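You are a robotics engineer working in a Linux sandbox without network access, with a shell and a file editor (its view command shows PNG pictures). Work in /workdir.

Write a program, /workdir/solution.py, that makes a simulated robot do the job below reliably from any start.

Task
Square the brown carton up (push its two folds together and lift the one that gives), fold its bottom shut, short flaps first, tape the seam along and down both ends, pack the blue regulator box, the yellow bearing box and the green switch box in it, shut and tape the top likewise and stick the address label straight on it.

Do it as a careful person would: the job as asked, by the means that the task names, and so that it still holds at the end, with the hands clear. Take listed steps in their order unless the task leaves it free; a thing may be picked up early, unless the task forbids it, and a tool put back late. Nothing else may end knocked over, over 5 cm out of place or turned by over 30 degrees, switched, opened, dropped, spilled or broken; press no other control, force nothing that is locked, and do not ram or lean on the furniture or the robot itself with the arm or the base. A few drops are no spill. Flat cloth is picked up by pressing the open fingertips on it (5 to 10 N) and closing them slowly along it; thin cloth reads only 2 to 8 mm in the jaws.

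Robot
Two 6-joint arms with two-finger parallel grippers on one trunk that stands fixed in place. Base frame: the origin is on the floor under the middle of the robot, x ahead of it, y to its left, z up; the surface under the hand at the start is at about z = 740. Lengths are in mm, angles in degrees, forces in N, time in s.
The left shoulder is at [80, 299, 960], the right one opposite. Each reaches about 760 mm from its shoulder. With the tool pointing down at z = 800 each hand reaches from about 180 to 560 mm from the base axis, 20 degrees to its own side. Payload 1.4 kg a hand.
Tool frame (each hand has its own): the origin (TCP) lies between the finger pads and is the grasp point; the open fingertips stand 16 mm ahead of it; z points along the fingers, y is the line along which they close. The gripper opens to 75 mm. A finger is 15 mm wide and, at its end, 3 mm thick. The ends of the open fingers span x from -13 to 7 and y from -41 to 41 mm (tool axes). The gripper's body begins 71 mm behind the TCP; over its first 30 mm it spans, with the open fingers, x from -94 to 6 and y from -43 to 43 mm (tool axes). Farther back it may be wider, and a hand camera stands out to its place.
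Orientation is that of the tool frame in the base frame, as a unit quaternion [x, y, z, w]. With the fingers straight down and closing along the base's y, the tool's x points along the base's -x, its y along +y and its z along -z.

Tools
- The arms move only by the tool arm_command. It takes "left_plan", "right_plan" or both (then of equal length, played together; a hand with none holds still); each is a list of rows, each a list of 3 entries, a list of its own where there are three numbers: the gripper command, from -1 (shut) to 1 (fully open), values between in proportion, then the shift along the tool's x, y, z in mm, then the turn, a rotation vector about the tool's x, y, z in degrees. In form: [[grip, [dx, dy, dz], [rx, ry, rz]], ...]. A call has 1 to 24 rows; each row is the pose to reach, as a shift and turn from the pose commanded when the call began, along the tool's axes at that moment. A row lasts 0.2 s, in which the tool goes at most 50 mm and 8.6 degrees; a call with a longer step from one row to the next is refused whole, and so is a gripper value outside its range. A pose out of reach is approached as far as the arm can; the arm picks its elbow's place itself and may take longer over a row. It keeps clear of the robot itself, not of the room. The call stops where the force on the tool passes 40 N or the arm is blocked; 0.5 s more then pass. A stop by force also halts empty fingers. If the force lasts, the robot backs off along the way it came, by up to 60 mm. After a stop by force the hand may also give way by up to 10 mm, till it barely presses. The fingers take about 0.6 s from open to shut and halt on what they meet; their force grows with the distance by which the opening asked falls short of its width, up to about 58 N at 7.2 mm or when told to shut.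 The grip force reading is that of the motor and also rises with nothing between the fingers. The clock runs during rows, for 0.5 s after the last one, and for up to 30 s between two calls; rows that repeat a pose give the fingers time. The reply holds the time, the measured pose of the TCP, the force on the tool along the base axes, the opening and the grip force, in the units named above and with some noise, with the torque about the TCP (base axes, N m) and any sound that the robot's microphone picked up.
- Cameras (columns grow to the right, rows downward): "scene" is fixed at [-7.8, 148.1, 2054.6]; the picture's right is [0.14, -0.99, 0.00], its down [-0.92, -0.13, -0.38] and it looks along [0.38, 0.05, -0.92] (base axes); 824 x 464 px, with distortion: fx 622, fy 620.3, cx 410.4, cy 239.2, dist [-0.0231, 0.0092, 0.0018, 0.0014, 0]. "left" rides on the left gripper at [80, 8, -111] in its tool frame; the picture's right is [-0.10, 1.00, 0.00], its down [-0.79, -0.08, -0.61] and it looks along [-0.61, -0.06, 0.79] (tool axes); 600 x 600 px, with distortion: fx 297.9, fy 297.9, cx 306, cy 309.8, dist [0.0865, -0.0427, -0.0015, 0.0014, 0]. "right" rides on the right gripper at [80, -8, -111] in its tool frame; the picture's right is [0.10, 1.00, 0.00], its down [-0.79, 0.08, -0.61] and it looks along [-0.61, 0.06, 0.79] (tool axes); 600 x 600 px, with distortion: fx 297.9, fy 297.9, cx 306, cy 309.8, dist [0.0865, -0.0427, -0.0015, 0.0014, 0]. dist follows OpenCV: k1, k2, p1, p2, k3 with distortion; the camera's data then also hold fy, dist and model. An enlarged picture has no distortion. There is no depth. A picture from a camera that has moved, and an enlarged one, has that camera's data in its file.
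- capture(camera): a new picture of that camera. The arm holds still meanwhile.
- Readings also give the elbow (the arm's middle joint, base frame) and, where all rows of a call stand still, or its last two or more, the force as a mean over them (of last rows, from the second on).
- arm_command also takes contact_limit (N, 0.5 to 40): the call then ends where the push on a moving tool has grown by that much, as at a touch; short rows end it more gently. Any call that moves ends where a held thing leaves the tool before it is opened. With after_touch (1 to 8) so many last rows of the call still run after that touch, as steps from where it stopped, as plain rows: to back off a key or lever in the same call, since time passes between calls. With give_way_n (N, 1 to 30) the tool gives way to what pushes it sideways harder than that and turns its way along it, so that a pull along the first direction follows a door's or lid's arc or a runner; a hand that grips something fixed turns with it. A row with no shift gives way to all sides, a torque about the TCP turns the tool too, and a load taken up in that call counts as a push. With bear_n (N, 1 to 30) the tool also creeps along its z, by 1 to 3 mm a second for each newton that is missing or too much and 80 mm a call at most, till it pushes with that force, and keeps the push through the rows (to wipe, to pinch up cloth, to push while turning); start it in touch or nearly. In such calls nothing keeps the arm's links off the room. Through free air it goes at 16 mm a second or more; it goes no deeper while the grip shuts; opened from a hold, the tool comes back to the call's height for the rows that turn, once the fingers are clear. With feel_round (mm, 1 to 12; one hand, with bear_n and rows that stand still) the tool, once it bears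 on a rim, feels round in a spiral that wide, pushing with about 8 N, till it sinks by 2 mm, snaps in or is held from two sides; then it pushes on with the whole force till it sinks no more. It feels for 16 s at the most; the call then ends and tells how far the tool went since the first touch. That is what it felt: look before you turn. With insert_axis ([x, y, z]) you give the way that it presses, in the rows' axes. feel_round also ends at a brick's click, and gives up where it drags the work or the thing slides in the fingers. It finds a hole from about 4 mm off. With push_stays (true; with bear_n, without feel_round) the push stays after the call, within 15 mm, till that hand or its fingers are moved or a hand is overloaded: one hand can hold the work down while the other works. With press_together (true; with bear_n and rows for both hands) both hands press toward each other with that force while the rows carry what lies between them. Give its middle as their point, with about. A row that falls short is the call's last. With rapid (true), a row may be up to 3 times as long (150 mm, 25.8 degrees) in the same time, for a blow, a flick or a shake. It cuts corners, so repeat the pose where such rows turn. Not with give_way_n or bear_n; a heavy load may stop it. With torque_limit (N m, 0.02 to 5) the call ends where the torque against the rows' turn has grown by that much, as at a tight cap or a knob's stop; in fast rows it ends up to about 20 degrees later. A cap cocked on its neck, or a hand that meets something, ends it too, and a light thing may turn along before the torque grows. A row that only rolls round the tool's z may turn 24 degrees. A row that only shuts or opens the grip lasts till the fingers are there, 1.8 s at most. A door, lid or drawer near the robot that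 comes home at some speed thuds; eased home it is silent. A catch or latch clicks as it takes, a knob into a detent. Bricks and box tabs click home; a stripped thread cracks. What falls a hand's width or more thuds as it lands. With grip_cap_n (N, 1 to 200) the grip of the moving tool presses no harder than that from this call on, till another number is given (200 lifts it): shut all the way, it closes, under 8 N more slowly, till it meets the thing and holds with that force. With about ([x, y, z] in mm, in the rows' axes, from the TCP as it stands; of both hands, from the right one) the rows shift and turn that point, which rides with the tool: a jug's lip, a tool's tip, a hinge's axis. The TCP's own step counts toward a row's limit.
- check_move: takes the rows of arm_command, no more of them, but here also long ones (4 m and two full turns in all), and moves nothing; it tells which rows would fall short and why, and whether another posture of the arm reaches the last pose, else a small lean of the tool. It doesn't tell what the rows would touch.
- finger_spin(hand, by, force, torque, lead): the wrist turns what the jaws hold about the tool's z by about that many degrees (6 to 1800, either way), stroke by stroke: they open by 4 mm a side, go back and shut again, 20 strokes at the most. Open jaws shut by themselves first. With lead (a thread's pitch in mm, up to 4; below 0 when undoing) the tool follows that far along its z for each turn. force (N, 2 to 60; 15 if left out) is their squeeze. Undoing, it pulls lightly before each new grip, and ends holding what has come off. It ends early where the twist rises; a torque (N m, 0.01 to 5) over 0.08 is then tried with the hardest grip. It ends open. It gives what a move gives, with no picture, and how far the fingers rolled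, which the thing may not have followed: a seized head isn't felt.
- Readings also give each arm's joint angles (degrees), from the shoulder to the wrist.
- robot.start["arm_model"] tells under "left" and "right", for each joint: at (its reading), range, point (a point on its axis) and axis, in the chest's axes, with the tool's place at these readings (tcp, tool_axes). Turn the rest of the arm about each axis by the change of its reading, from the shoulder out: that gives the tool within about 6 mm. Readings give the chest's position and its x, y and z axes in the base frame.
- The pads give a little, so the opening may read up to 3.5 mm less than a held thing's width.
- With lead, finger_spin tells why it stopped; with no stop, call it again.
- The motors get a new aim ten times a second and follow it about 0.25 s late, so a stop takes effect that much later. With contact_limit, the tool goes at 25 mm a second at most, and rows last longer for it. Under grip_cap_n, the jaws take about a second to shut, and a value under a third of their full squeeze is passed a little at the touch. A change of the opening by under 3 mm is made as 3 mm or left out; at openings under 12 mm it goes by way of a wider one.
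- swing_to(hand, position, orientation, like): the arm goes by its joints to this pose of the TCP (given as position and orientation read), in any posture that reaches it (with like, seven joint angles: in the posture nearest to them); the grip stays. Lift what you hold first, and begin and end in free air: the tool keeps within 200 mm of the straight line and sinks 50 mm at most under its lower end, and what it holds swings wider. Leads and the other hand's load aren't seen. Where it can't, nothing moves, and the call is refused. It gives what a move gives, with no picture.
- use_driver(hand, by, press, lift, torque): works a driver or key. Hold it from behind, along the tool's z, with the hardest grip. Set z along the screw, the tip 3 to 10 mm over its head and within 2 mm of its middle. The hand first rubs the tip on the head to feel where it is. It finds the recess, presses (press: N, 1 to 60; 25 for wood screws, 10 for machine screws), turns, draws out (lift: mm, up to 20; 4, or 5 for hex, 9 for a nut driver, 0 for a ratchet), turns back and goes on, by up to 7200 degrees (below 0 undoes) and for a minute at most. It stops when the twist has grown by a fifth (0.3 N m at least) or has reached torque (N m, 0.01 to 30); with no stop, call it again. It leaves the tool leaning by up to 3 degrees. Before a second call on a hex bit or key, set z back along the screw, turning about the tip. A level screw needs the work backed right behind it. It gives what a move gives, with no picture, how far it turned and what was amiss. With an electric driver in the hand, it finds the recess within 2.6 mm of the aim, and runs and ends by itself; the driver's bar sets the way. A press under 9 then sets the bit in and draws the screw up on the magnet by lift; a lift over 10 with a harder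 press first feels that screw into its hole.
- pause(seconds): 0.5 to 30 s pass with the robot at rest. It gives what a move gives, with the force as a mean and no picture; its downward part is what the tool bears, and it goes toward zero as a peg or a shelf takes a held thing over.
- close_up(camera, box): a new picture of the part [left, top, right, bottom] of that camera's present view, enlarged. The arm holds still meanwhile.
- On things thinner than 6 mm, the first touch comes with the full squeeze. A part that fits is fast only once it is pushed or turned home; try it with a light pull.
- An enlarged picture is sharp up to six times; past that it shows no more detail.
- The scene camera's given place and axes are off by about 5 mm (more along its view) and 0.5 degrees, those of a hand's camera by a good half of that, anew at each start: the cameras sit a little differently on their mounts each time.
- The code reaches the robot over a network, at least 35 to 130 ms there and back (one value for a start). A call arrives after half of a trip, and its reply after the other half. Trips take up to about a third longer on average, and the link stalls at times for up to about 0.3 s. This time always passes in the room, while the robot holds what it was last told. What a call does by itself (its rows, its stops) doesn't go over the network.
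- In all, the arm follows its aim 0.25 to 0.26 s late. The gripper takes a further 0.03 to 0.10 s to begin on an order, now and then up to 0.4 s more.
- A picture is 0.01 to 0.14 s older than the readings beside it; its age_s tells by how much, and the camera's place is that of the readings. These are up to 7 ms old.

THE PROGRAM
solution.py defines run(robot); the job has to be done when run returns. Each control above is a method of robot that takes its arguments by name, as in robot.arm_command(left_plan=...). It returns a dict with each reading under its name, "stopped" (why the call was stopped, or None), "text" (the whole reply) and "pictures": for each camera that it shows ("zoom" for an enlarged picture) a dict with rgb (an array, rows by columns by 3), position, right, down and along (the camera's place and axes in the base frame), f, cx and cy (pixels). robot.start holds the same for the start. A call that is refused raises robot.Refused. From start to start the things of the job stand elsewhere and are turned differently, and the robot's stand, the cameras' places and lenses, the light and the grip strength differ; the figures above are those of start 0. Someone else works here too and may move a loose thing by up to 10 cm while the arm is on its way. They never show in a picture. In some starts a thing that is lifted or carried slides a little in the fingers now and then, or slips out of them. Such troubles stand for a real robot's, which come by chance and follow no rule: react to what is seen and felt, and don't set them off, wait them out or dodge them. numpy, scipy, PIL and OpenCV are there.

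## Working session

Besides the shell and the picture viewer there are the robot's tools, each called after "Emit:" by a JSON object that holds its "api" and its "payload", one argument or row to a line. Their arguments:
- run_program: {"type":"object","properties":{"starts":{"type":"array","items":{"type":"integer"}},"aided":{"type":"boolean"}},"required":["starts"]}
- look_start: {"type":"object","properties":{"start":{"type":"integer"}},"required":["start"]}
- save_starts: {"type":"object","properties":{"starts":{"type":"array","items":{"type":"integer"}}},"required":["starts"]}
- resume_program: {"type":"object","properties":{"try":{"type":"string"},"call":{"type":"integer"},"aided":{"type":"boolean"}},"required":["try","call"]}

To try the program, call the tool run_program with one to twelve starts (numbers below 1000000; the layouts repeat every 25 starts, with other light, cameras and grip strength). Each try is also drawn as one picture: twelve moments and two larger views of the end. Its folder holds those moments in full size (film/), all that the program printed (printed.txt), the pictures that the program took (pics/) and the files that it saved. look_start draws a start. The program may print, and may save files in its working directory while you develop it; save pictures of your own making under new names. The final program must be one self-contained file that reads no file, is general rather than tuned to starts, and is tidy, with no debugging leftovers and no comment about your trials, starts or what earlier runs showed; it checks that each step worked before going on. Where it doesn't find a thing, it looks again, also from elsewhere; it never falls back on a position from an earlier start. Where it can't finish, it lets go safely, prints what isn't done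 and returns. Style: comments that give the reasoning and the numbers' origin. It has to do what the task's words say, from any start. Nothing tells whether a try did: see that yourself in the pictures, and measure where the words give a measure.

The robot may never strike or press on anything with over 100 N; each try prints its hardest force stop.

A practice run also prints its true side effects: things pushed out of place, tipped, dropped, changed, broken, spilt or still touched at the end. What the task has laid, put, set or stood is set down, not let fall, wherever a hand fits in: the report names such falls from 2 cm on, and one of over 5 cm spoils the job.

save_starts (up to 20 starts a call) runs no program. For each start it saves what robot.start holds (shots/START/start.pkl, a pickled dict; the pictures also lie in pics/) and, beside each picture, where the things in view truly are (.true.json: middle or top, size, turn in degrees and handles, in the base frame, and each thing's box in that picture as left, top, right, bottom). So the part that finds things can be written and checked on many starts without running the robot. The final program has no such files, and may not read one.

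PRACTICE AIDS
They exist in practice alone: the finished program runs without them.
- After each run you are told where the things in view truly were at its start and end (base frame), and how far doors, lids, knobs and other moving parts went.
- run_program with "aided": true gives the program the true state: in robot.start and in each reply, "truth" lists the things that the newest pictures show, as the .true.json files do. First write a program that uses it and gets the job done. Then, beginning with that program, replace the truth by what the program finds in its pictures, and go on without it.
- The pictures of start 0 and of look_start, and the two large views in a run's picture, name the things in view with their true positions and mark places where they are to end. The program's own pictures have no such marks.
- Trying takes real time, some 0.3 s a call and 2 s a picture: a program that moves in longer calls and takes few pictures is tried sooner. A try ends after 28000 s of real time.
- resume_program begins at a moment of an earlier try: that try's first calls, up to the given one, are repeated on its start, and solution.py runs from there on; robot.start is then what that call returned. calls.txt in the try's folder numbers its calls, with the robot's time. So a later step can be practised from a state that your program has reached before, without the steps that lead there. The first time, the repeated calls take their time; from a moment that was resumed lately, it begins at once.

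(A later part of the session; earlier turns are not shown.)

Emit:
{"api": "run_program", "payload": {
  "starts": [0],
  "aided": true
}}

```text
start 0: the program ran to its end; ended at 1 s after 7 calls; force stops 0; side effects: none; picture: runs/004_start0/film.png
truly, at the start (base frame, mm): blue regulator box middle [582.0, 418.0, 760.0], turned 102.0 degrees; brown carton inside top [410.0, 175.0, 828.0], turned -90.0 degrees; yellow bearing box middle [358.0, 490.0, 755.0], turned -133.0 degrees; green switch box middle [677.0, 339.0, 757.0], turned 87.0 degrees; address label middle [690.0, -60.0, 815.0], turned -90.0 degrees; brown carton back bottom flap middle [361.0, 5.0, 752.0], turned to 0.0 degrees (shut 90.0, open 0.0); brown carton back wall middle [455.0, 5.0, 752.0], turned to 178.0 degrees (shut 90.0, open 0.0); brown carton left bottom flap middle [365.0, 210.0, 749.0], turned to 0.0 degrees (shut 90.0, open 0.0); brown carton front bottom flap middle [361.0, 175.0, 742.0], turned to 0.0 degrees (shut 90.0, open 0.0); brown carton left wall middle [455.0, 210.0, 749.0], turned to 2.0 degrees (shut 90.0, open 0.0); brown carton back top flap middle [549.0, 5.0, 752.0], turned to 0.0 degrees (shut 90.0, open 0.0); red tape gun middle [499.0, -246.0, 769.0], turned 10.0 degrees; brown carton left top flap middle [545.0, 210.0, 749.0], turned to 0.0 degrees (shut 90.0, open 0.0); brown carton front top flap middle [549.0, 175.0, 742.0], turned to 0.0 degrees (shut 90.0, open 0.0)
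truly, at the end (base frame, mm): blue regulator box middle [582.0, 418.0, 760.0], turned 102.0 degrees; brown carton inside top [410.0, 175.0, 828.0], turned -90.0 degrees; yellow bearing box middle [358.0, 490.0, 755.0], turned -133.0 degrees; green switch box middle [677.0, 339.0, 757.0], turned 87.0 degrees; address label middle [690.0, -60.0, 815.0], turned -90.0 degrees; brown carton back bottom flap middle [361.0, 5.0, 752.0], turned to 0.0 degrees (shut 90.0, open 0.0); brown carton back wall middle [455.0, 5.0, 752.0], turned to 178.0 degrees (shut 90.0, open 0.0); brown carton left bottom flap middle [365.0, 210.0, 749.0], turned to 0.0 degrees (shut 90.0, open 0.0); brown carton front bottom flap middle [361.0, 175.0, 742.0], turned to 0.0 degrees (shut 90.0, open 0.0); brown carton left wall middle [455.0, 210.0, 749.0], turned to 2.0 degrees (shut 90.0, open 0.0); brown carton back top flap middle [549.0, 5.0, 752.0], turned to 0.0 degrees (shut 90.0, open 0.0); red tape gun middle [499.0, -246.0, 769.0], turned 10.0 degrees; brown carton left top flap middle [545.0, 210.0, 749.0], turned to 0.0 degrees (shut 90.0, open 0.0); brown carton front top flap middle [549.0, 175.0, 742.0], turned to 0.0 degrees (shut 90.0, open 0.0)
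truly, parts that move: brown carton back bottom flap turns from 90 (shut) to 0 (open) degrees: 0 at the start, 0 to 0 on the way, 0 at the end; brown carton back wall turns from 90 (shut) to 0 (open) degrees: 178 at the start, 178 to 178 on the way, 178 at the end; brown carton left bottom flap turns from 90 (shut) to 0 (open) degrees: 0 at the start, 0 to 0 on the way, 0 at the end; brown carton front bottom flap turns from 90 (shut) to 0 (open) degrees: 0 at the start, 0 to 0 on the way, 0 at the end; brown carton left wall turns from 90 (shut) to 0 (open) degrees: 2 at the start, 2 to 2 on the way, 2 at the end; brown carton back top flap turns from 90 (shut) to 0 (open) degrees: 0 at the start, 0 to 0 on the way, 0 at the end; brown carton left top flap turns from 90 (shut) to 0 (open) degrees: 0 at the start, 0 to 0 on the way, 0 at the end; brown carton front top flap turns from 90 (shut) to 0 (open) degrees: 0 at the start, 0 to 0 on the way, 0 at the end
75.0, 55.0, 40.0], 'yaw': 102.0, 'tilt': 0, 'foot_top_z': [740.0, 780.0]}, {'name': 'brown carton inside', 'top': [410.0, 175.0, 828.0], 'size': [228.0, 158.0], 'yaw': -90.0}, {'name': 'yellow bearing box', 'centre': [358.0, 490.0, 755.0], 'size': [52.0, 52.0, 30.0], 'yaw': -133.0, 'tilt': 0, 'foot_top_z': [740.0, 770.0]}, {'name': 'green switch box', 'centre': [677.0, 339.0, 757.0], 'size': [70.0, 40.0, 34.0], 'yaw': 87.0, 'tilt': 0, 'foot_top_z': [740.0, 774.0]}, {'name': 'address label', 'centre': [690.0, -60.0, 815.0], 'size': [76.0, 114.0, 0.0], 'yaw': -90.0, 'tilt': 0, 'foot_top_z': [814.0, 816.0]}, {'name': 'brown carton back bottom flap', 'centre': [361.0, 5.0, 752.0], 'handles': [[326.0, -34.0, 752.0]], 'moves': 'turns', 'axis': [0.0, -1.0, 0.0], 'pivot': [404.0, 5.0, 752.0], 'now': 0.0, 'shut_open': [90.0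, 0.0]}, {'name': 'brown carton back wall', 'centre': [455.0, 5.0, 752.0], 'moves': 'turns', 'axis': [-1.0, 0.0, 0.0], 'pivot': [455.0, -115.0, 750.0], 'now': 178.0, 'shut_open': [90.0, 0.0]}, {'name': 'brown carton left bottom flap', 'centre': [365.0, 210.0, 749.0], 'handles': [[330.0, 183.0, 750.0]], 'moves': 'turns', 'axis': [0.0, -1.0, 0.03], 'pivot': [408.0, 210.0, 749.0], 'now': 0.0, 'shut_open': [90.0, 0.0]}, {'name': 'brown carton front bottom flap', 'centre': [361.0, 175.0, 742.0], 'handles': [[326.0, 214.0, 742.0]], 'moves': 'turns', 'axis': [0.0, 1.0, 0.0], 'pivot': [404.0, 175.0, 742.0], 'now': 0.0, 'shut_open': [90.0, 0.0]}, {'name': 'brown carton left wall', 'centre': [455.0, 210.0, 749.0], 'moves': 'turns', 'axis': [-1.0, 0.0, 0.0], 'pivot': [455.0, 125.0, 750.0], 'now': 2.0, 'shut_open': [90.0, 0.0]}, {'name': 'brown carton back top flap', 'centre': [549.0, 5.0, 752.0], 'handles': [[584.0, 5.0, 752.0]], 'moves': 'turns', 'axis': [0.0, 1.0, 0.0], 'pivot': [506.0, 5.0, 752.0], 'now': 0.0, 'shut_open': [90.0, 0.0]}, {'name': 'red tape gun', 'centre': [499.0, -246.0, 769.0], 'size': [307.0, 125.0, 58.0], 'yaw': 10.0, 'tilt': 0, 'foot_top_z': [740.0, 798.0], 'handles': [[410.0, -279.0, 769.0]]}, {'name': 'brown carton left top flap', 'centre': [545.0, 210.0, 749.0], 'handles': [[580.0, 210.0, 749.0]], 'moves': 'turns', 'axis': [0.0, 1.0, -0.03], 'pivot': [502.0, 210.0, 749.0], 'now': 0.0, 'shut_open': [90.0, 0.0]}, {'name': 'brown carton front top flap', 'centre': [549.0, 175.0, 742.0], 'handles': [[584.0, 175.0, 742.0]], 'moves': 'turns', 'axis': [0.0, -1.0, 0.0], 'pivot': [506.0, 175.0, 742.0], 'now': 0.0, 'shut_open': [90.0, 0.0]}]
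```

```bash
cd /workdir; ls -R runs/004_start0; head -c 1500 runs/004_start0/printed.txt; cat runs/004_start0/calls.txt; cd runs/004_start0/pics; python3 -c "
import cv2,glob,numpy as np
fs=sorted(glob.glob('*zoom*.png')); print([(f,cv2.imread(f).shape) for f in fs])
"
```

```text
runs/004_start0:
calls.txt
film
film.png
pics
printed.txt
solution.py

runs/004_start0/film:
00_0s.png
01_0s.png
02_0s.png
03_0s.png
04_0s.png
05_0s.png
06_1s.png
07_1s.png
08_1s.png
09_1s.png
10_1s.png
11_1s.png

runs/004_start0/pics:
000_left.json
000_left.png
000_right.json
000_right.png
000_scene.json
000_scene.png
001_zoom.json
001_zoom.png
002_zoom.json
002_zoom.png
003_zoom.json
003_zoom.png
004_zoom.json
004_zoom.png
005_zoom.json
005_zoom.png
006_zoom.json
006_zoom.png
007_zoom.json
007_zoom.png
['Refused', 'start']
2.84 times; it has an f, cx and cy of its own {'position': array([  -7.8,  148.1, 2054.6]), 'right': array([ 0.1407, -0.9901,  0.    ]), 'down': array([-0.9154, -0.13  , -0.381 ]), 'along': array([ 0.3772,  0.0536, -0.9246]), 'f': 1764.2, 'cx': 513.8, 'cy': 656.8, 'age_s': 0.09, 'rgb': (460, 824, 3)}
5.67 times; it has an f, cx and cy of its own {'position': array([  -7.8,  148.1, 2054.6]), 'right': array([ 0.1407, -0.9901,  0.    ]), 'down': array([-0.9154, -0.13  , -0.381 ]), 'along': array([ 0.3772,  0.0536, -0.9246]), 'f': 3524.7, 'cx': 614.2, 'cy': 1252.6, 'age_s': 0.114, 'rgb': (460, 824, 3)}
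5.68 times; it has an f, cx and cy of its own {'position': array([  -7.8,  148.1, 2054.6]), 'right': array([ 0.1407, -0.9901,  0.    ]), 'down': array([-0.9154, -0.13  , -0.381 ]), 'along': array([ 0.3772,  0.0536, -0.9246]), 'f': 3532.0, 'cx': 101.2, 'cy': 1196.9, 'age_s': 0.071, 'rgb': (460, 824, 3)}
6.50 times; it has an f, cx and cy of its own {'position': array([  -7.8,  148.1, 2054.6]), 'right': array([ 0.1407, -0.9901,  0.    ]), 'down': array([-0.9154, -0.13  , -0.381 ]), 'along': array([ 0.3772,  0.0536, -0.9246]), 'f': 4045.1, 'cx': 675.8, 'cy': 976.6, 'age_s': 0.084, 'rgb': (460, 824, 3)}
6.09 times; it has an f, cx and cy of its own {'position': array([  -7.8,  148.1, 2054.6]), 'right': array([ 0.1407, -0.9901,  0.    ]), 'down': array([-0.9154, -0.13  , -0.381 ]), 'along': array([ 0.3772,  0.0536, -0.9246]), 'f': 3786.0, 'cx': 109.6, 'cy': 882.5, '1 0.1 s close_up
2 0.2 s close_up
3 0.3 s close_up
4 0.4 s close_up
5 0.5 s close_up
6 0.6 s close_up
7 0.7 s close_up
[('001_zoom.png', (460, 824, 3)), ('002_zoom.png', (460, 824, 3)), ('003_zoom.png', (460, 824, 3)), ('004_zoom.png', (460, 824, 3)), ('005_zoom.png', (460, 824, 3)), ('006_zoom.png', (460, 824, 3)), ('007_zoom.png', (460, 824, 3))]
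```

```bash
cd /workdir; cat > dev/mont.py <<'E'
#!/usr/bin/env python3
"""mont.py out cols scale files... : montage"""
import sys,cv2,numpy as np,os
out,cols,sc=sys.argv[1],int(sys.argv[2]),float(sys.argv[3])
ims=[]
for f in sys.argv[4:]:
    im=cv2.imread(f)
    im=cv2.resize(im,None,fx=sc,fy=sc,interpolation=cv2.INTER_AREA if sc<1 else cv2.INTER_CUBIC)
    cv2.putText(im,os.path.basename(f)[:-4],(3,14),0,0.5,(0,255,255),1)
    ims.append(im)
h=max(i.shape[0] for i in ims); w=max(i.shape[1] for i in ims)
ims=[cv2.copyMakeBorder(i,0,h-i.shape[0],0,w-i.shape[1],0) for i in ims]
while len(ims)%cols: ims.append(np.zeros((h,w,3),np.uint8))
cv2.imwrite(out,np.vstack([np.hstack(ims[i:i+cols]) for i in range(0,len(ims),cols)]))
E
chmod +x dev/mont.py; dev/mont.py tmp/m.png 2 1 runs/004_start0/pics/00[2-7]_zoom.png
```

```text
(no output)
```

View /workdir/tmp/m.png

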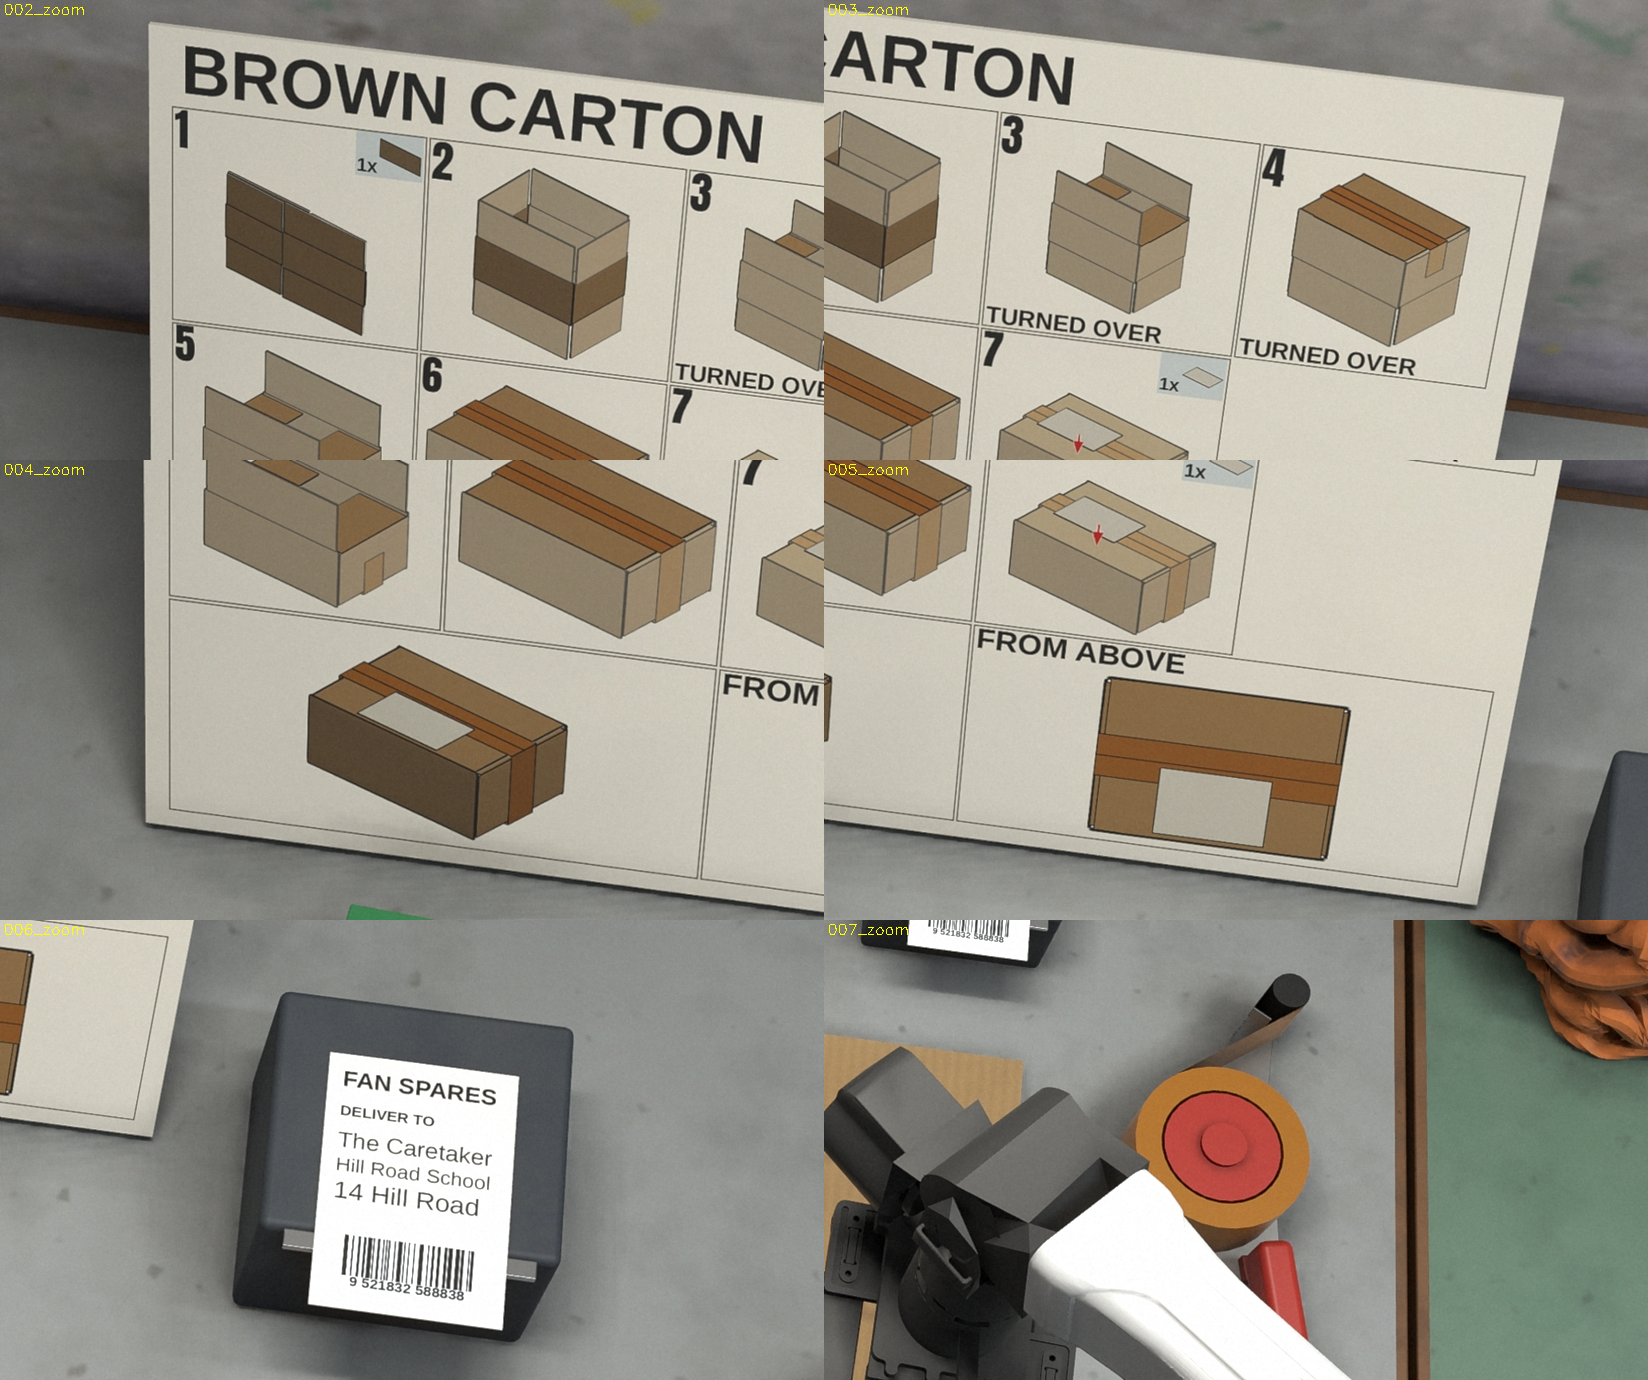

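View /workdir/runs/004_start0/film.png

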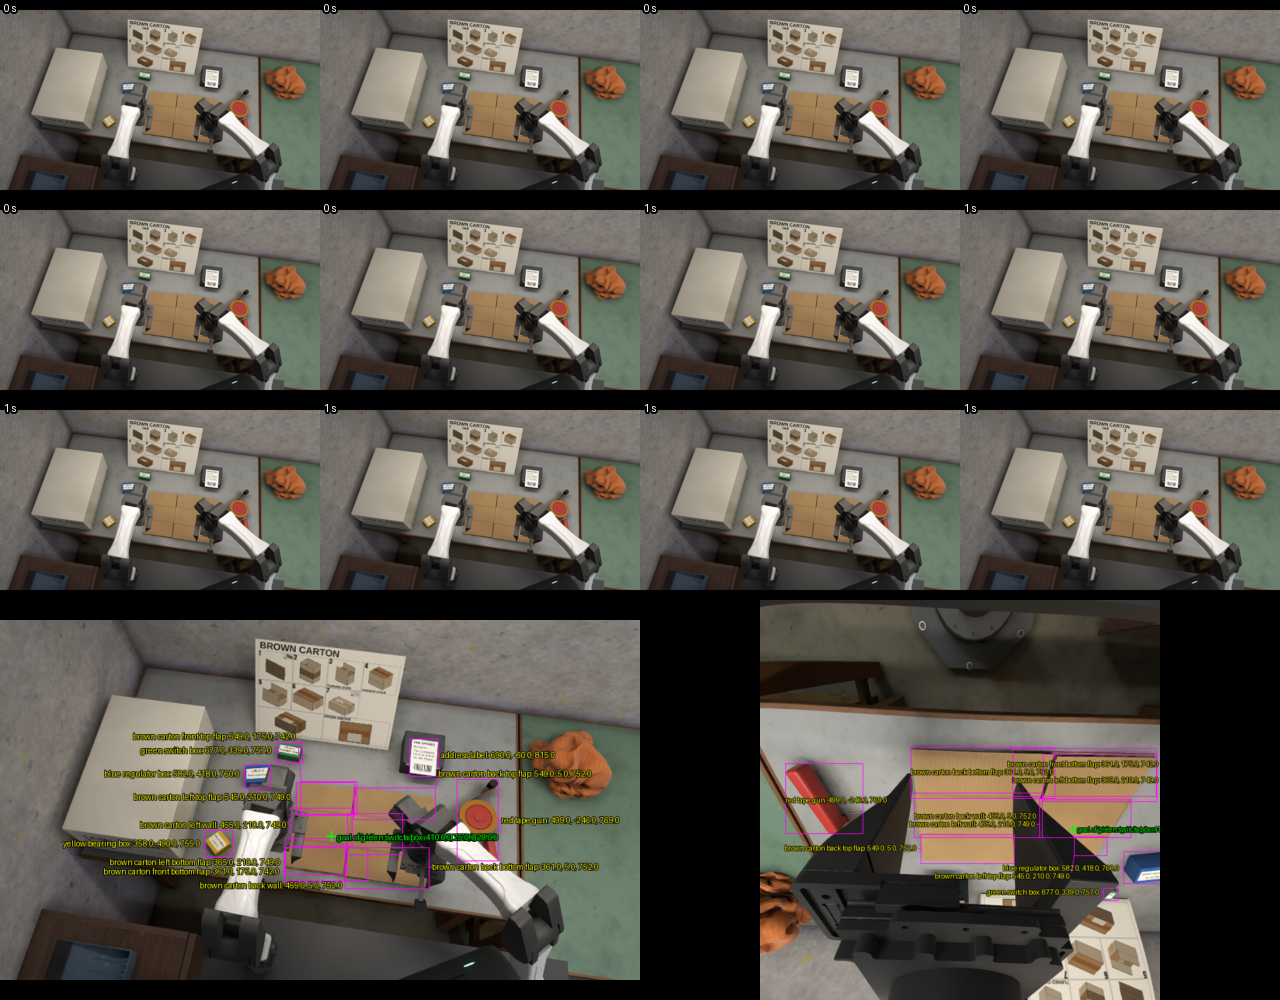

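```bash
cd /workdir; cat > solution.py <<'E'
import numpy as np, json, os, time
def run(robot):
    print(os.getcwd(), os.path.exists('/workdir/dev/mont.py'))
    t=time.time()
    # right hand to over the tape gun: tool x = -base x
    n=8
    rows=[[1,[-170*(i+1)/n,-230*(i+1)/n,0],[0,0,0]] for i in range(n)]
    r=robot.check_move(right_plan=rows); print(r)
    r=robot.arm_command(right_plan=rows)
    print(r['text']); print({k:v for k,v in r.items() if k not in('text','pictures','truth')}); print(r['pictures'].keys(), time.time()-t)
    t=time.time()
    r=robot.capture(camera='right'); print(r['text'],r.keys(), time.time()-t)
    r=robot.pause(seconds=2); print(r['text'])
    rows=[[1,[-110*(i+1)/n,0,0],[0,0,0]] for i in range(n)]
    r=robot.arm_command(right_plan=rows);print(r['text'])
    r=robot.capture(camera='right')
    r=robot.close_up(camera='right',box=[200,100,400,300]);print(r['text'])
    rows=[[1,[200*(i+1)/n,-200*(i+1)/n,0],[0,0,0]] for i in range(n)]
    r=robot.arm_command(right_plan=rows);print(r['text'])
    r=robot.close_up(camera='scene',box=[570,190,670,320])
    rows=[[1,[0,0,250*(i+1)/24],[0,0,0]] for i in range(24)]
    t=time.time()
    r=robot.arm_command(right_plan=rows,contact_limit=5);print(r['text'],time.time()-t)
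    r=robot.pause(seconds=1); print(r['text'])
    r=robot.arm_command(right_plan=[[1,[0,0,-30],[0,0,0]]]);print(r['text'])
E
```

```text
(no output)
```

Emit:
{"api": "run_program", "payload": {
  "starts": [0]
}}

```text
start 0: the program ran to its end; ended at 20 s after 12 calls; force stops 0; side effects: none; picture: runs/005_start0/film.png
truly, at the start (base frame, mm): blue regulator box middle [582.0, 418.0, 760.0], turned 102.0 degrees; brown carton inside top [410.0, 175.0, 828.0], turned -90.0 degrees; yellow bearing box middle [358.0, 490.0, 755.0], turned -133.0 degrees; green switch box middle [677.0, 339.0, 757.0], turned 87.0 degrees; address label middle [690.0, -60.0, 815.0], turned -90.0 degrees; brown carton back bottom flap middle [361.0, 5.0, 752.0], turned to 0.0 degrees (shut 90.0, open 0.0); brown carton back wall middle [455.0, 5.0, 752.0], turned to 178.0 degrees (shut 90.0, open 0.0); brown carton left bottom flap middle [365.0, 210.0, 749.0], turned to 0.0 degrees (shut 90.0, open 0.0); brown carton front bottom flap middle [361.0, 175.0, 742.0], turned to 0.0 degrees (shut 90.0, open 0.0); brown carton left wall middle [455.0, 210.0, 749.0], turned to 2.0 degrees (shut 90.0, open 0.0); brown carton back top flap middle [549.0, 5.0, 752.0], turned to 0.0 degrees (shut 90.0, open 0.0); red tape gun middle [499.0, -246.0, 769.0], turned 10.0 degrees; brown carton left top flap middle [545.0, 210.0, 749.0], turned to 0.0 degrees (shut 90.0, open 0.0); brown carton front top flap middle [549.0, 175.0, 742.0], turned to 0.0 degrees (shut 90.0, open 0.0)
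truly, at the end (base frame, mm): blue regulator box middle [582.0, 418.0, 760.0], turned 102.0 degrees; brown carton inside top [410.0, 175.0, 828.0], turned -90.0 degrees; yellow bearing box middle [358.0, 490.0, 755.0], turned -133.0 degrees; green switch box middle [677.0, 339.0, 757.0], turned 87.0 degrees; address label middle [690.0, -60.0, 815.0], turned -90.0 degrees; brown carton left bottom flap middle [365.0, 210.0, 749.0], turned to 0.0 degrees (shut 90.0, open 0.0); brown carton front bottom flap middle [361.0, 175.0, 742.0], turned to 0.0 degrees (shut 90.0, open 0.0); red tape gun middle [499.0, -246.0, 769.0], turned 10.0 degrees; brown carton left wall middle [455.0, 210.0, 749.0], turned to 2.0 degrees (shut 90.0, open 0.0); brown carton left top flap middle [545.0, 210.0, 749.0], turned to 0.0 degrees (shut 90.0, open 0.0); brown carton back bottom flap middle [361.0, 5.0, 752.0], turned to 0.0 degrees (shut 90.0, open 0.0); brown carton front top flap middle [549.0, 175.0, 742.0], turned to 0.0 degrees (shut 90.0, open 0.0); brown carton back wall middle [455.0, 5.0, 752.0], turned to 178.0 degrees (shut 90.0, open 0.0)
truly, parts that move: brown carton back bottom flap turns from 90 (shut) to 0 (open) degrees: 0 at the start, 0 to 0 on the way, 0 at the end; brown carton back wall turns from 90 (shut) to 0 (open) degrees: 178 at the start, 178 to 178 on the way, 178 at the end; brown carton left bottom flap turns from 90 (shut) to 0 (open) degrees: 0 at the start, 0 to 0 on the way, 0 at the end; brown carton front bottom flap turns from 90 (shut) to 0 (open) degrees: 0 at the start, 0 to 0 on the way, 0 at the end; brown carton left wall turns from 90 (shut) to 0 (open) degrees: 2 at the start, 2 to 2 on the way, 2 at the end; brown carton back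 top flap turns from 90 (shut) to 0 (open) degrees: 0 at the start, 0 to 0 on the way, 0 at the end; brown carton left top flap turns from 90 (shut) to 0 (open) degrees: 0 at the start, 0 to 0 on the way, 0 at the end; brown carton front top flap turns from 90 (shut) to 0 (open) degrees: 0 at the start, 0 to 0 on the way, 0 at the end
[[1.0, 0.0, 0.0], [0.0, 1.0, 0.0], [0.0, 0.0, 1.0]]
t: 17.7
left_position: [269.0, 287.9, 1023.8]
left_orientation: [0.0, 1.0, -0.002, -0.002]
left_ft_force: [0.3, 0.1, 0.1]
left_moment: [-0.02, 0.02, 0.03]
left_opening: 75.0
left_finger_force: 0.0
left_joint angles: [2.5, -3.3, 0.0, 97.8, 85.6, 89.8, 2.6]
left_elbow: [65.0, 299.8, 1224.0]
right_position: [273.0, -452.4, 758.2]
right_orientation: [-0.002, 1.0, -0.004, 0.005]
right_ft_force: [0.0, -0.2, 0.2]
right_moment: [0.01, 0.05, 0.0]
right_opening: 75.0
right_finger_force: 0.0
right_joint angles: [-30.6, 26.5, 0.0, 128.6, 24.0, 90.1, -30.8]
right_elbow: [179.0, -369.8, 1196.0]
right joints allow a turn about the tool's z of: [160.0, -90.0]
chest position: [0.1, -0.0, 960.0]
chest axes: [[1.0, 0.0, 0.0], [0.0, 1.0, 0.0], [0.0, 0.0, 1.0]]
stopped in row 21 (right hand): the force on the tool changed by as much as was asked; the commanded pose now lies on the row's line, as far along as the tool got 9.025598287582397
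t: 19.2
left_position: [269.0, 287.9, 1023.8]
left_orientation: [0.0, 1.0, -0.002, -0.002]
left_ft_force: [1.0, 1.1, 0.1]
left_mean force: [0.3, 0.08, 0.14]
left_moment: [0.03, 0.03, 0.0]
left_opening: 75.0
left_finger_force: 0.0
left_joint angles: [2.5, -3.3, 0.0, 97.8, 85.6, 89.8, 2.6]
left_elbow: [65.0, 299.8, 1224.0]
right_position: [273.1, -452.4, 758.2]
right_orientation: [-0.002, 1.0, -0.004, 0.005]
right_ft_force: [0.4, -0.3, 0.9]
right_mean force: [-0.31, 0.06, 0.33]
right_moment: [0.0, 0.03, -0.02]
right_opening: 75.0
right_finger_force: 0.0
right_joint angles: [-30.6, 26.5, 0.0, 128.6, 24.0, 90.1, -30.8]
right_elbow: [179.0, -369.8, 1196.0]
chest position: [0.1, -0.0, 960.0]
chest axes: [[1.0, 0.0, 0.0], [0.0, 1.0, 0.0], [0.0, 0.0, 1.0]]
t: 20.0
left_position: [269.0, 287.9, 1023.8]
left_orientation: [0.0, 1.0, -0.002, -0.002]
left_ft_force: [0.4, -0.2, -0.4]
left_moment: [-0.01, -0.02, 0.0]
left_opening: 75.0
left_finger_force: 0.0
left_joint angles: [2.5, -3.3, 0.0, 97.8, 85.6, 89.8, 2.6]
left_elbow: [65.0, 299.8, 1224.0]
right_position: [269.7, -451.0, 784.4]
right_orientation: [-0.002, 1.0, -0.002, 0.001]
right_ft_force: [1.3, 0.2, -2.6]
right_moment: [-0.01, -0.01, -0.01]
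right_opening: 75.0
right_finger_force: 0.1
right_joint angles: [-30.6, 21.8, 0.0, 127.6, 30.4, 90.1, -30.8]
right_elbow: [161.1, -360.1, 1204.9]
right joints allow a turn about the tool's z of: [150.0, -90.0]
chest position: [0.1, -0.0, 960.0]
chest axes: [[1.0, 0.0, 0.0], [0.0, 1.0, 0.0], [0.0, 0.0, 1.0]]
```

```bash
cd /workdir; grep -v -E '^left_|^chest|_moment|_elbow|_opening|finger_force' runs/005_start0/printed.txt | cut -c1-900 | head -60; cat runs/005_start0/calls.txt; ls runs/005_start0/pics/*.png; dev/mont.py tmp/m.png 2 1 runs/005_start0/pics/00[1-9]*.png runs/005_start0/pics/01*.png
```

```text
/workdir/runs/005_start0 True
{'stopped': None, 'text': 'every row is in reach', 'every row is in reach': '', 'pictures': {}}
t: 2.3
right_position: [442.4, -248.2, 961.1]
right_orientation: [-0.001, 1.0, -0.003, 0.008]
right_ft_force: [-8.6, -0.9, -2.6]
right_joint angles: [7.1, 36.0, 0.0, 61.3, 81.8, 90.4, 7.0]
right joints allow a turn about the tool's z of: [110.0, -130.0]
dict_keys([]) 2.5347468852996826
taken dict_keys(['stopped', 'text', 'taken', 'pictures']) 1.4599957466125488
t: 5.0
right_position: [442.7, -248.5, 961.2]
right_orientation: [-0.001, 1.0, -0.003, 0.009]
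right_ft_force: [-4.7, 0.4, -1.7]
right_mean force: [-5.56, -0.5, -1.89]
right_joint angles: [7.0, 36.0, 0.0, 61.3, 81.8, 90.4, 7.0]
t: 6.1
right_position: [476.1, -246.6, 960.7]
right_orientation: [-0.002, 1.0, 0.0, 0.025]
right_ft_force: [-4.3, 0.1, -1.7]
right_joint angles: [6.7, 44.5, 0.0, 46.8, 85.9, 90.3, 6.5]
right hand out of reach, approached as far as the arm can: row 3 (row 3: joint 4 at its end (1 is at the shoulder); short by 15.0 mm and 0.0 degrees)
right joints allow a turn about the tool's z of: [110.0, -130.0]
3.03 times; it has an f, cx and cy of its own
t: 8.5
right_position: [271.3, -450.9, 954.4]
right_orientation: [-0.002, 1.0, 0.0, 0.0]
right_ft_force: [5.2, -1.6, 1.9]
right_joint angles: [-30.6, 5.7, 0.0, 104.5, 69.9, 90.0, -30.8]
right joints allow a turn about the tool's z of: [160.0, -90.0]
t: 17.7
right_position: [273.0, -452.4, 758.2]
right_orientation: [-0.002, 1.0, -0.004, 0.005]
right_ft_force: [0.0, -0.2, 0.2]
right_joint angles: [-30.6, 26.5, 0.0, 128.6, 24.0, 90.1, -30.8]
right joints allow a turn about the tool's z of: [160.0, -90.0]
stopped in row 21 (right hand): the force on the tool changed by as much as was asked; the commanded pose now lies on the row's line, as far along as the tool got 9.025598287582397
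t: 19.2
right_position: [273.1, -452.4, 758.2]
right_orientation: [-0.002, 1.0, -0.004, 0.005]
right_ft_force: [0.4, -0.3, 0.9]
right_mean force: [-0.31, 0.06, 0.33]
right_joint angles: [-30.6, 26.5, 0.0, 128.6, 24.0, 90.1, -30.8]
t: 20.0
right_position: [269.7, -451.0, 784.4]
right_orientation: [-0.002, 1.0, -0.002, 0.001]
right_ft_force: [1.3, 0.2, -2.6]
right_joint angles: [-30.6, 21.8, 0.0, 127.6, 30.4, 90.1, -30.8]
right joints allow a turn about the tool's z of: [150.0, -90.0]
1 0.1 s check_move
2 2.3 s arm_command
3 2.4 s capture
4 5.0 s pause
5 6.1 s arm_command
6 6.2 s capture
7 6.3 s close_up
8 8.5 s arm_command
9 8.6 s close_up
10 17.7 s arm_command
11 19.2 s pause
12 20.0 s arm_command
runs/005_start0/pics/000_left.png
runs/005_start0/pics/000_right.png
runs/005_start0/pics/000_scene.png
runs/005_start0/pics/003_right.png
runs/005_start0/pics/007_right.png
runs/005_start0/pics/008_zoom.png
runs/005_start0/pics/010_zoom.png
```

View /workdir/tmp/m.png

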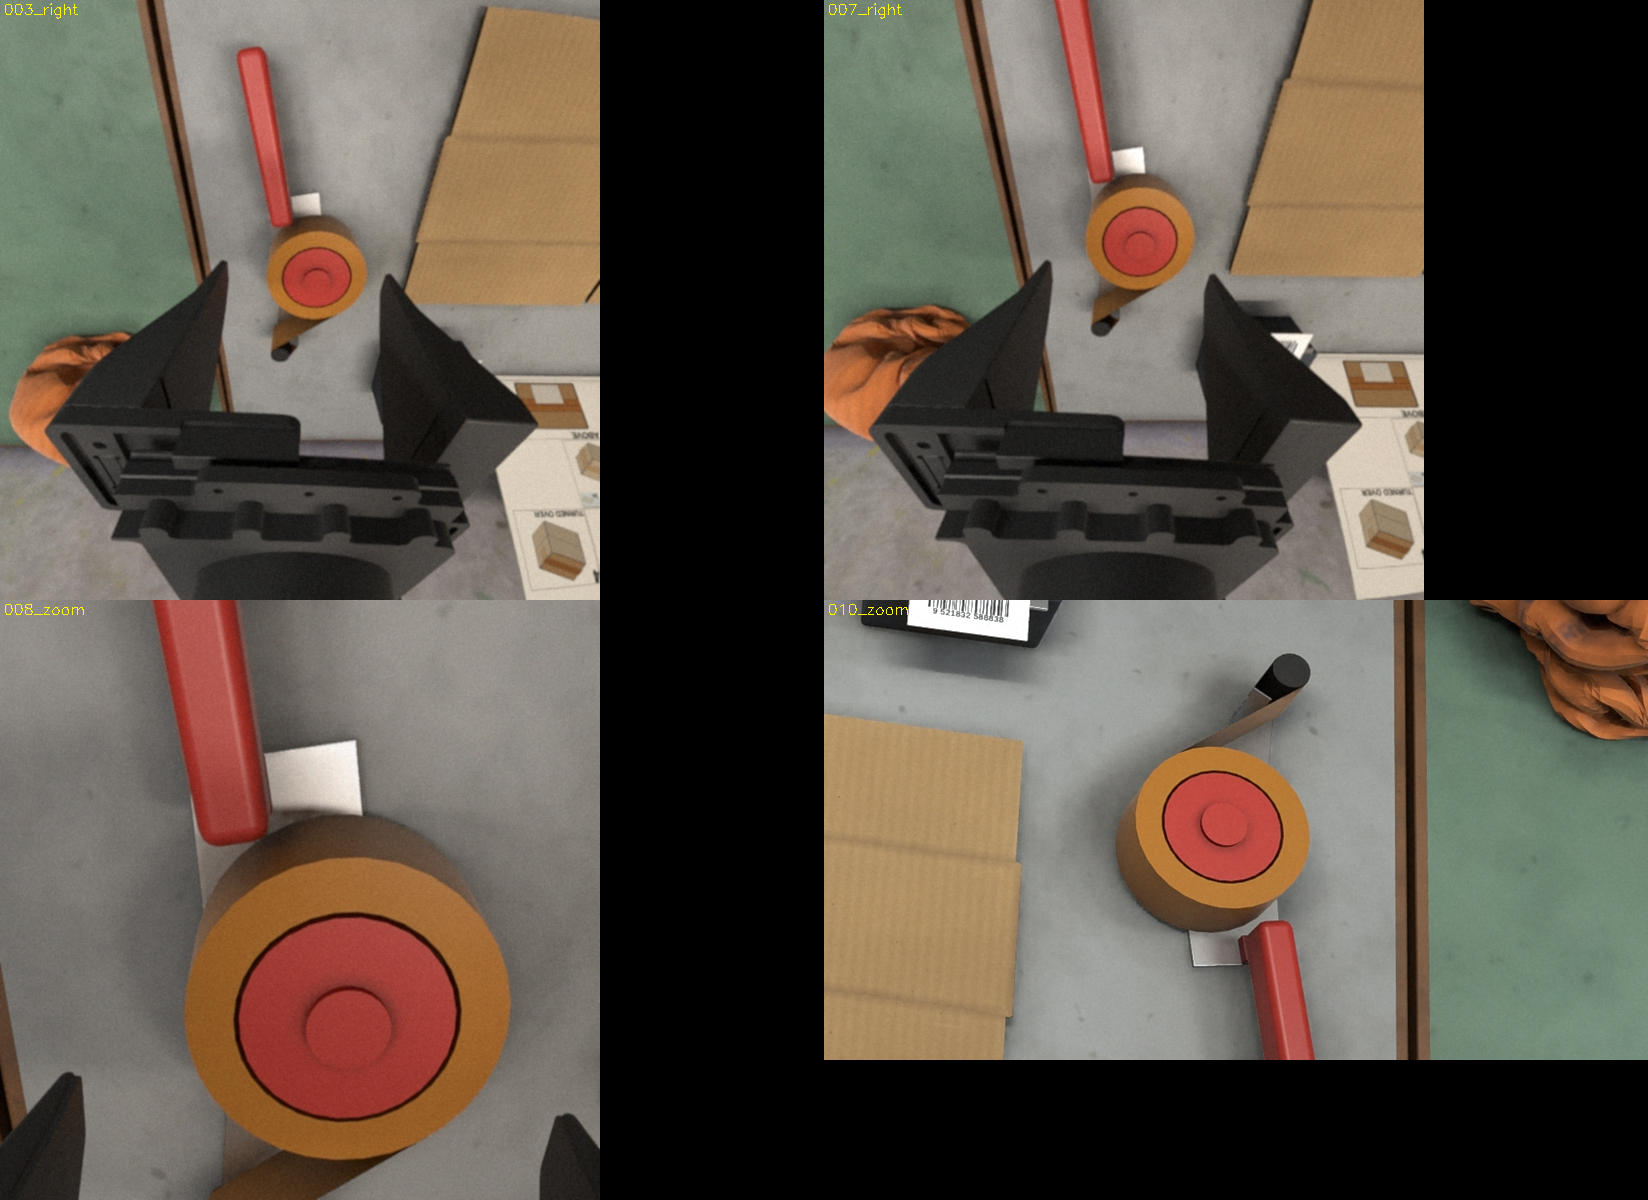

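```bash
cd /workdir; cat > dev/kin.py <<'E'
import numpy as np
from scipy.spatial.transform import Rotation as Rot
def unit(v):
    v=np.asarray(v,float); return v/np.linalg.norm(v)
def rot(axis,deg): return Rot.from_rotvec(unit(axis)*np.radians(deg)).as_matrix()
def rv(R): return np.degrees(Rot.from_matrix(R).as_rotvec())
def pose(p=(0,0,0),R=None):
    T=np.eye(4); T[:3,3]=p
    if R is not None: T[:3,:3]=R
    return T
def inv(T):
    return pose(-T[:3,:3].T@T[:3,3],T[:3,:3].T)
def at(T,p): return np.asarray(p,float)@T[:3,:3].T+T[:3,3]
def frame(z,x=None,y=None):
    z=unit(z)
    if x is None: x=np.cross(y,z)
    x=unit(np.asarray(x,float)-np.dot(x,z)*z)
    return np.column_stack([x,np.cross(z,x),z])
X,Y,Z=np.eye(3)
DOWN=frame(-Z,-X)
def blend(A,B,t):
    return pose(A[:3,3]*(1-t)+B[:3,3]*t, Rot.from_rotvec(np.radians(rv(B[:3,:3]@A[:3,:3].T))*t).as_matrix()@A[:3,:3])
L1,L2,OFF,L3,TZ,TX=264.0,252.2,13.76,74.0,166.0,44.3
LO=np.array([-148,-88,2,-88,2,-118.]); HI=np.array([173,118,175,88,178,118.])
def base(side): return np.array([60.,300 if side=='left' else -300,960])
def fk(side,q,pts=False):
    """q: six joint readings"""
    s=-1 if side=='left' else 1
    Rz=rot(Z,s*q[0]); u=Rz[:,0]
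    d=lambda a: u*np.sin(np.radians(a))+Z*np.cos(np.radians(a))
    S=base(side)+20*u; E=S+L1*d(q[1]); P=E+L2*d(q[1]+q[2]-OFF); a=q[1]+q[2]+q[3]; W=P+L3*d(a)
    R=Rz@rot(Y,a)@rot(X,-s*-1*(q[4]-90))@rot(Z,s*q[5])
    T=pose(W+R@[TX,0,TZ],R)
    return (T,S,E,P,W) if pts else T
def ik(side,T):
    s=-1 if side=='left' else 1
    R=T[:3,:3]; W=T[:3,3]-R@[TX,0,TZ]-base(side)
    az=np.degrees(np.arctan2(W[1],W[0])); Rz=rot(Z,az); Rl=Rz.T@R; z=Rl[:,2]
    a=np.degrees(np.arctan2(z[0],z[2])); a=(a+30)%360-30
    b=-np.degrees(np.arcsin(np.clip(z[1],-1,1)))
    M=(rot(Y,a)@rot(X,b)).T@Rl; c=np.degrees(np.arctan2(M[1,0],M[0,0]))
    r=np.hypot(W[0],W[1])-20-L3*np.sin(np.radians(a)); h=W[2]-L3*np.cos(np.radians(a))
    D=np.hypot(r,h); ce=(D*D-L1*L1-L2*L2)/(2*L1*L2)
    if abs(ce)>1: return None
    e=np.arccos(ce); q2=np.degrees(np.arctan2(r,h)-np.arctan2(L2*np.sin(e),L1+L2*np.cos(e))); q4=np.degrees(e)+OFF
    return np.array([s*az,q2,q4,a-q2-q4,90+s*b,s*c])
def margin(side,T):
    q=ik(side,T)
    if q is None: return -99.
    return float(min((q-LO).min(),(HI-q).min(),q[2]-OFF-10))
E
cat > dev/t_kin.py <<'E'
from kin import *
import pickle
for s in range(0,25,2):
    d=pickle.load(open(f'/workdir/shots/{s}/start.pkl','rb'))
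    for side in ('left','right'):
        q=np.delete(d['arm_model'][side]['at'],2); T=pose(d[side+'_position'],Rot.from_quat(d[side+'_orientation']).as_matrix())
        F=fk(side,q); print(s,side,np.round(F[:3,3]-T[:3,3],1),np.round(rv(F[:3,:3]@T[:3,:3].T),1),np.round(ik(side,T)-q,1), np.round(T[:3,3]))
m=d['arm_model']
for side in m:
    a=m[side]; q0=np.array(a['at']); dq=np.array([10,-15,0,12,-30,35,40.])
    T=pose(a['tcp'],np.array(a['tool_axes']).T); M=np.eye(4)
    for i in range(7):
        if i==2: continue
        R=rot(a['axis'][i],dq[i]); p=np.array(a['point'][i]); M=M@pose(p-R@p,R)
    T=pose((0,0,960))@M@T; F=fk(side,np.delete(q0+dq,2)); print(np.round(F[:3,3]-T[:3,3],1),np.round(rv(F[:3,:3]@T[:3,:3].T),1),np.round(ik(side,T)-np.delete(q0+dq,2),1))
E
cd dev; python3 t_kin.py | awk 'NR%3==0 || NR>26'
```

```text
2 left [-0.3 -0.   0.6] [-0.   0.1 -0. ] [ 0.  -0.   0.1 -0.2  0.   0. ] [263. 328. 985.]
4 right [-0.5 -0.2  0.3] [ 0.  0. -0.] [-0.   0.1 -0.2  0.1  0.  -0. ] [269.  41. 960.]
8 left [-0.3 -0.1  0.3] [-0. -0. -0.] [-0.   0.1 -0.  -0.   0.   0. ] [287. 337. 958.]
10 right [-0.2  0.   0.4] [ 0.  0. -0.] [-0.   0.1  0.  -0.1  0.  -0.1] [272.  25. 959.]
14 left [-0.5 -0.2  0.3] [ 0.  -0.1  0. ] [ 0.1  0.1 -0.1 -0.   0.   0.1] [ 176.  534. 1000.]
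16 right [-0.3  0.1  0.4] [-0.1 -0.1 -0. ] [-0.1  0.1  0.  -0.1 -0.1 -0.1] [272.  -6. 959.]
20 left [-0.3 -0.1  0.3] [-0.  0.  0.] [-0.   0.1  0.  -0.1  0.  -0. ] [239. 316. 958.]
22 right [-0.4 -0.2  0.4] [ 0.1  0.  -0.1] [ 0.   0.1 -0.1 -0.   0.1 -0.1] [273. -24. 959.]
[-0.3 -0.4 -0.1] [-0. -0.  0.] [-0.1  0.1 -0.1 -0.  -0.  -0.1]
[-0.4  0.2  0. ] [-0. -0.  0.] [-0.1 -0.   0.  -0.1 -0.  -0.1]
```

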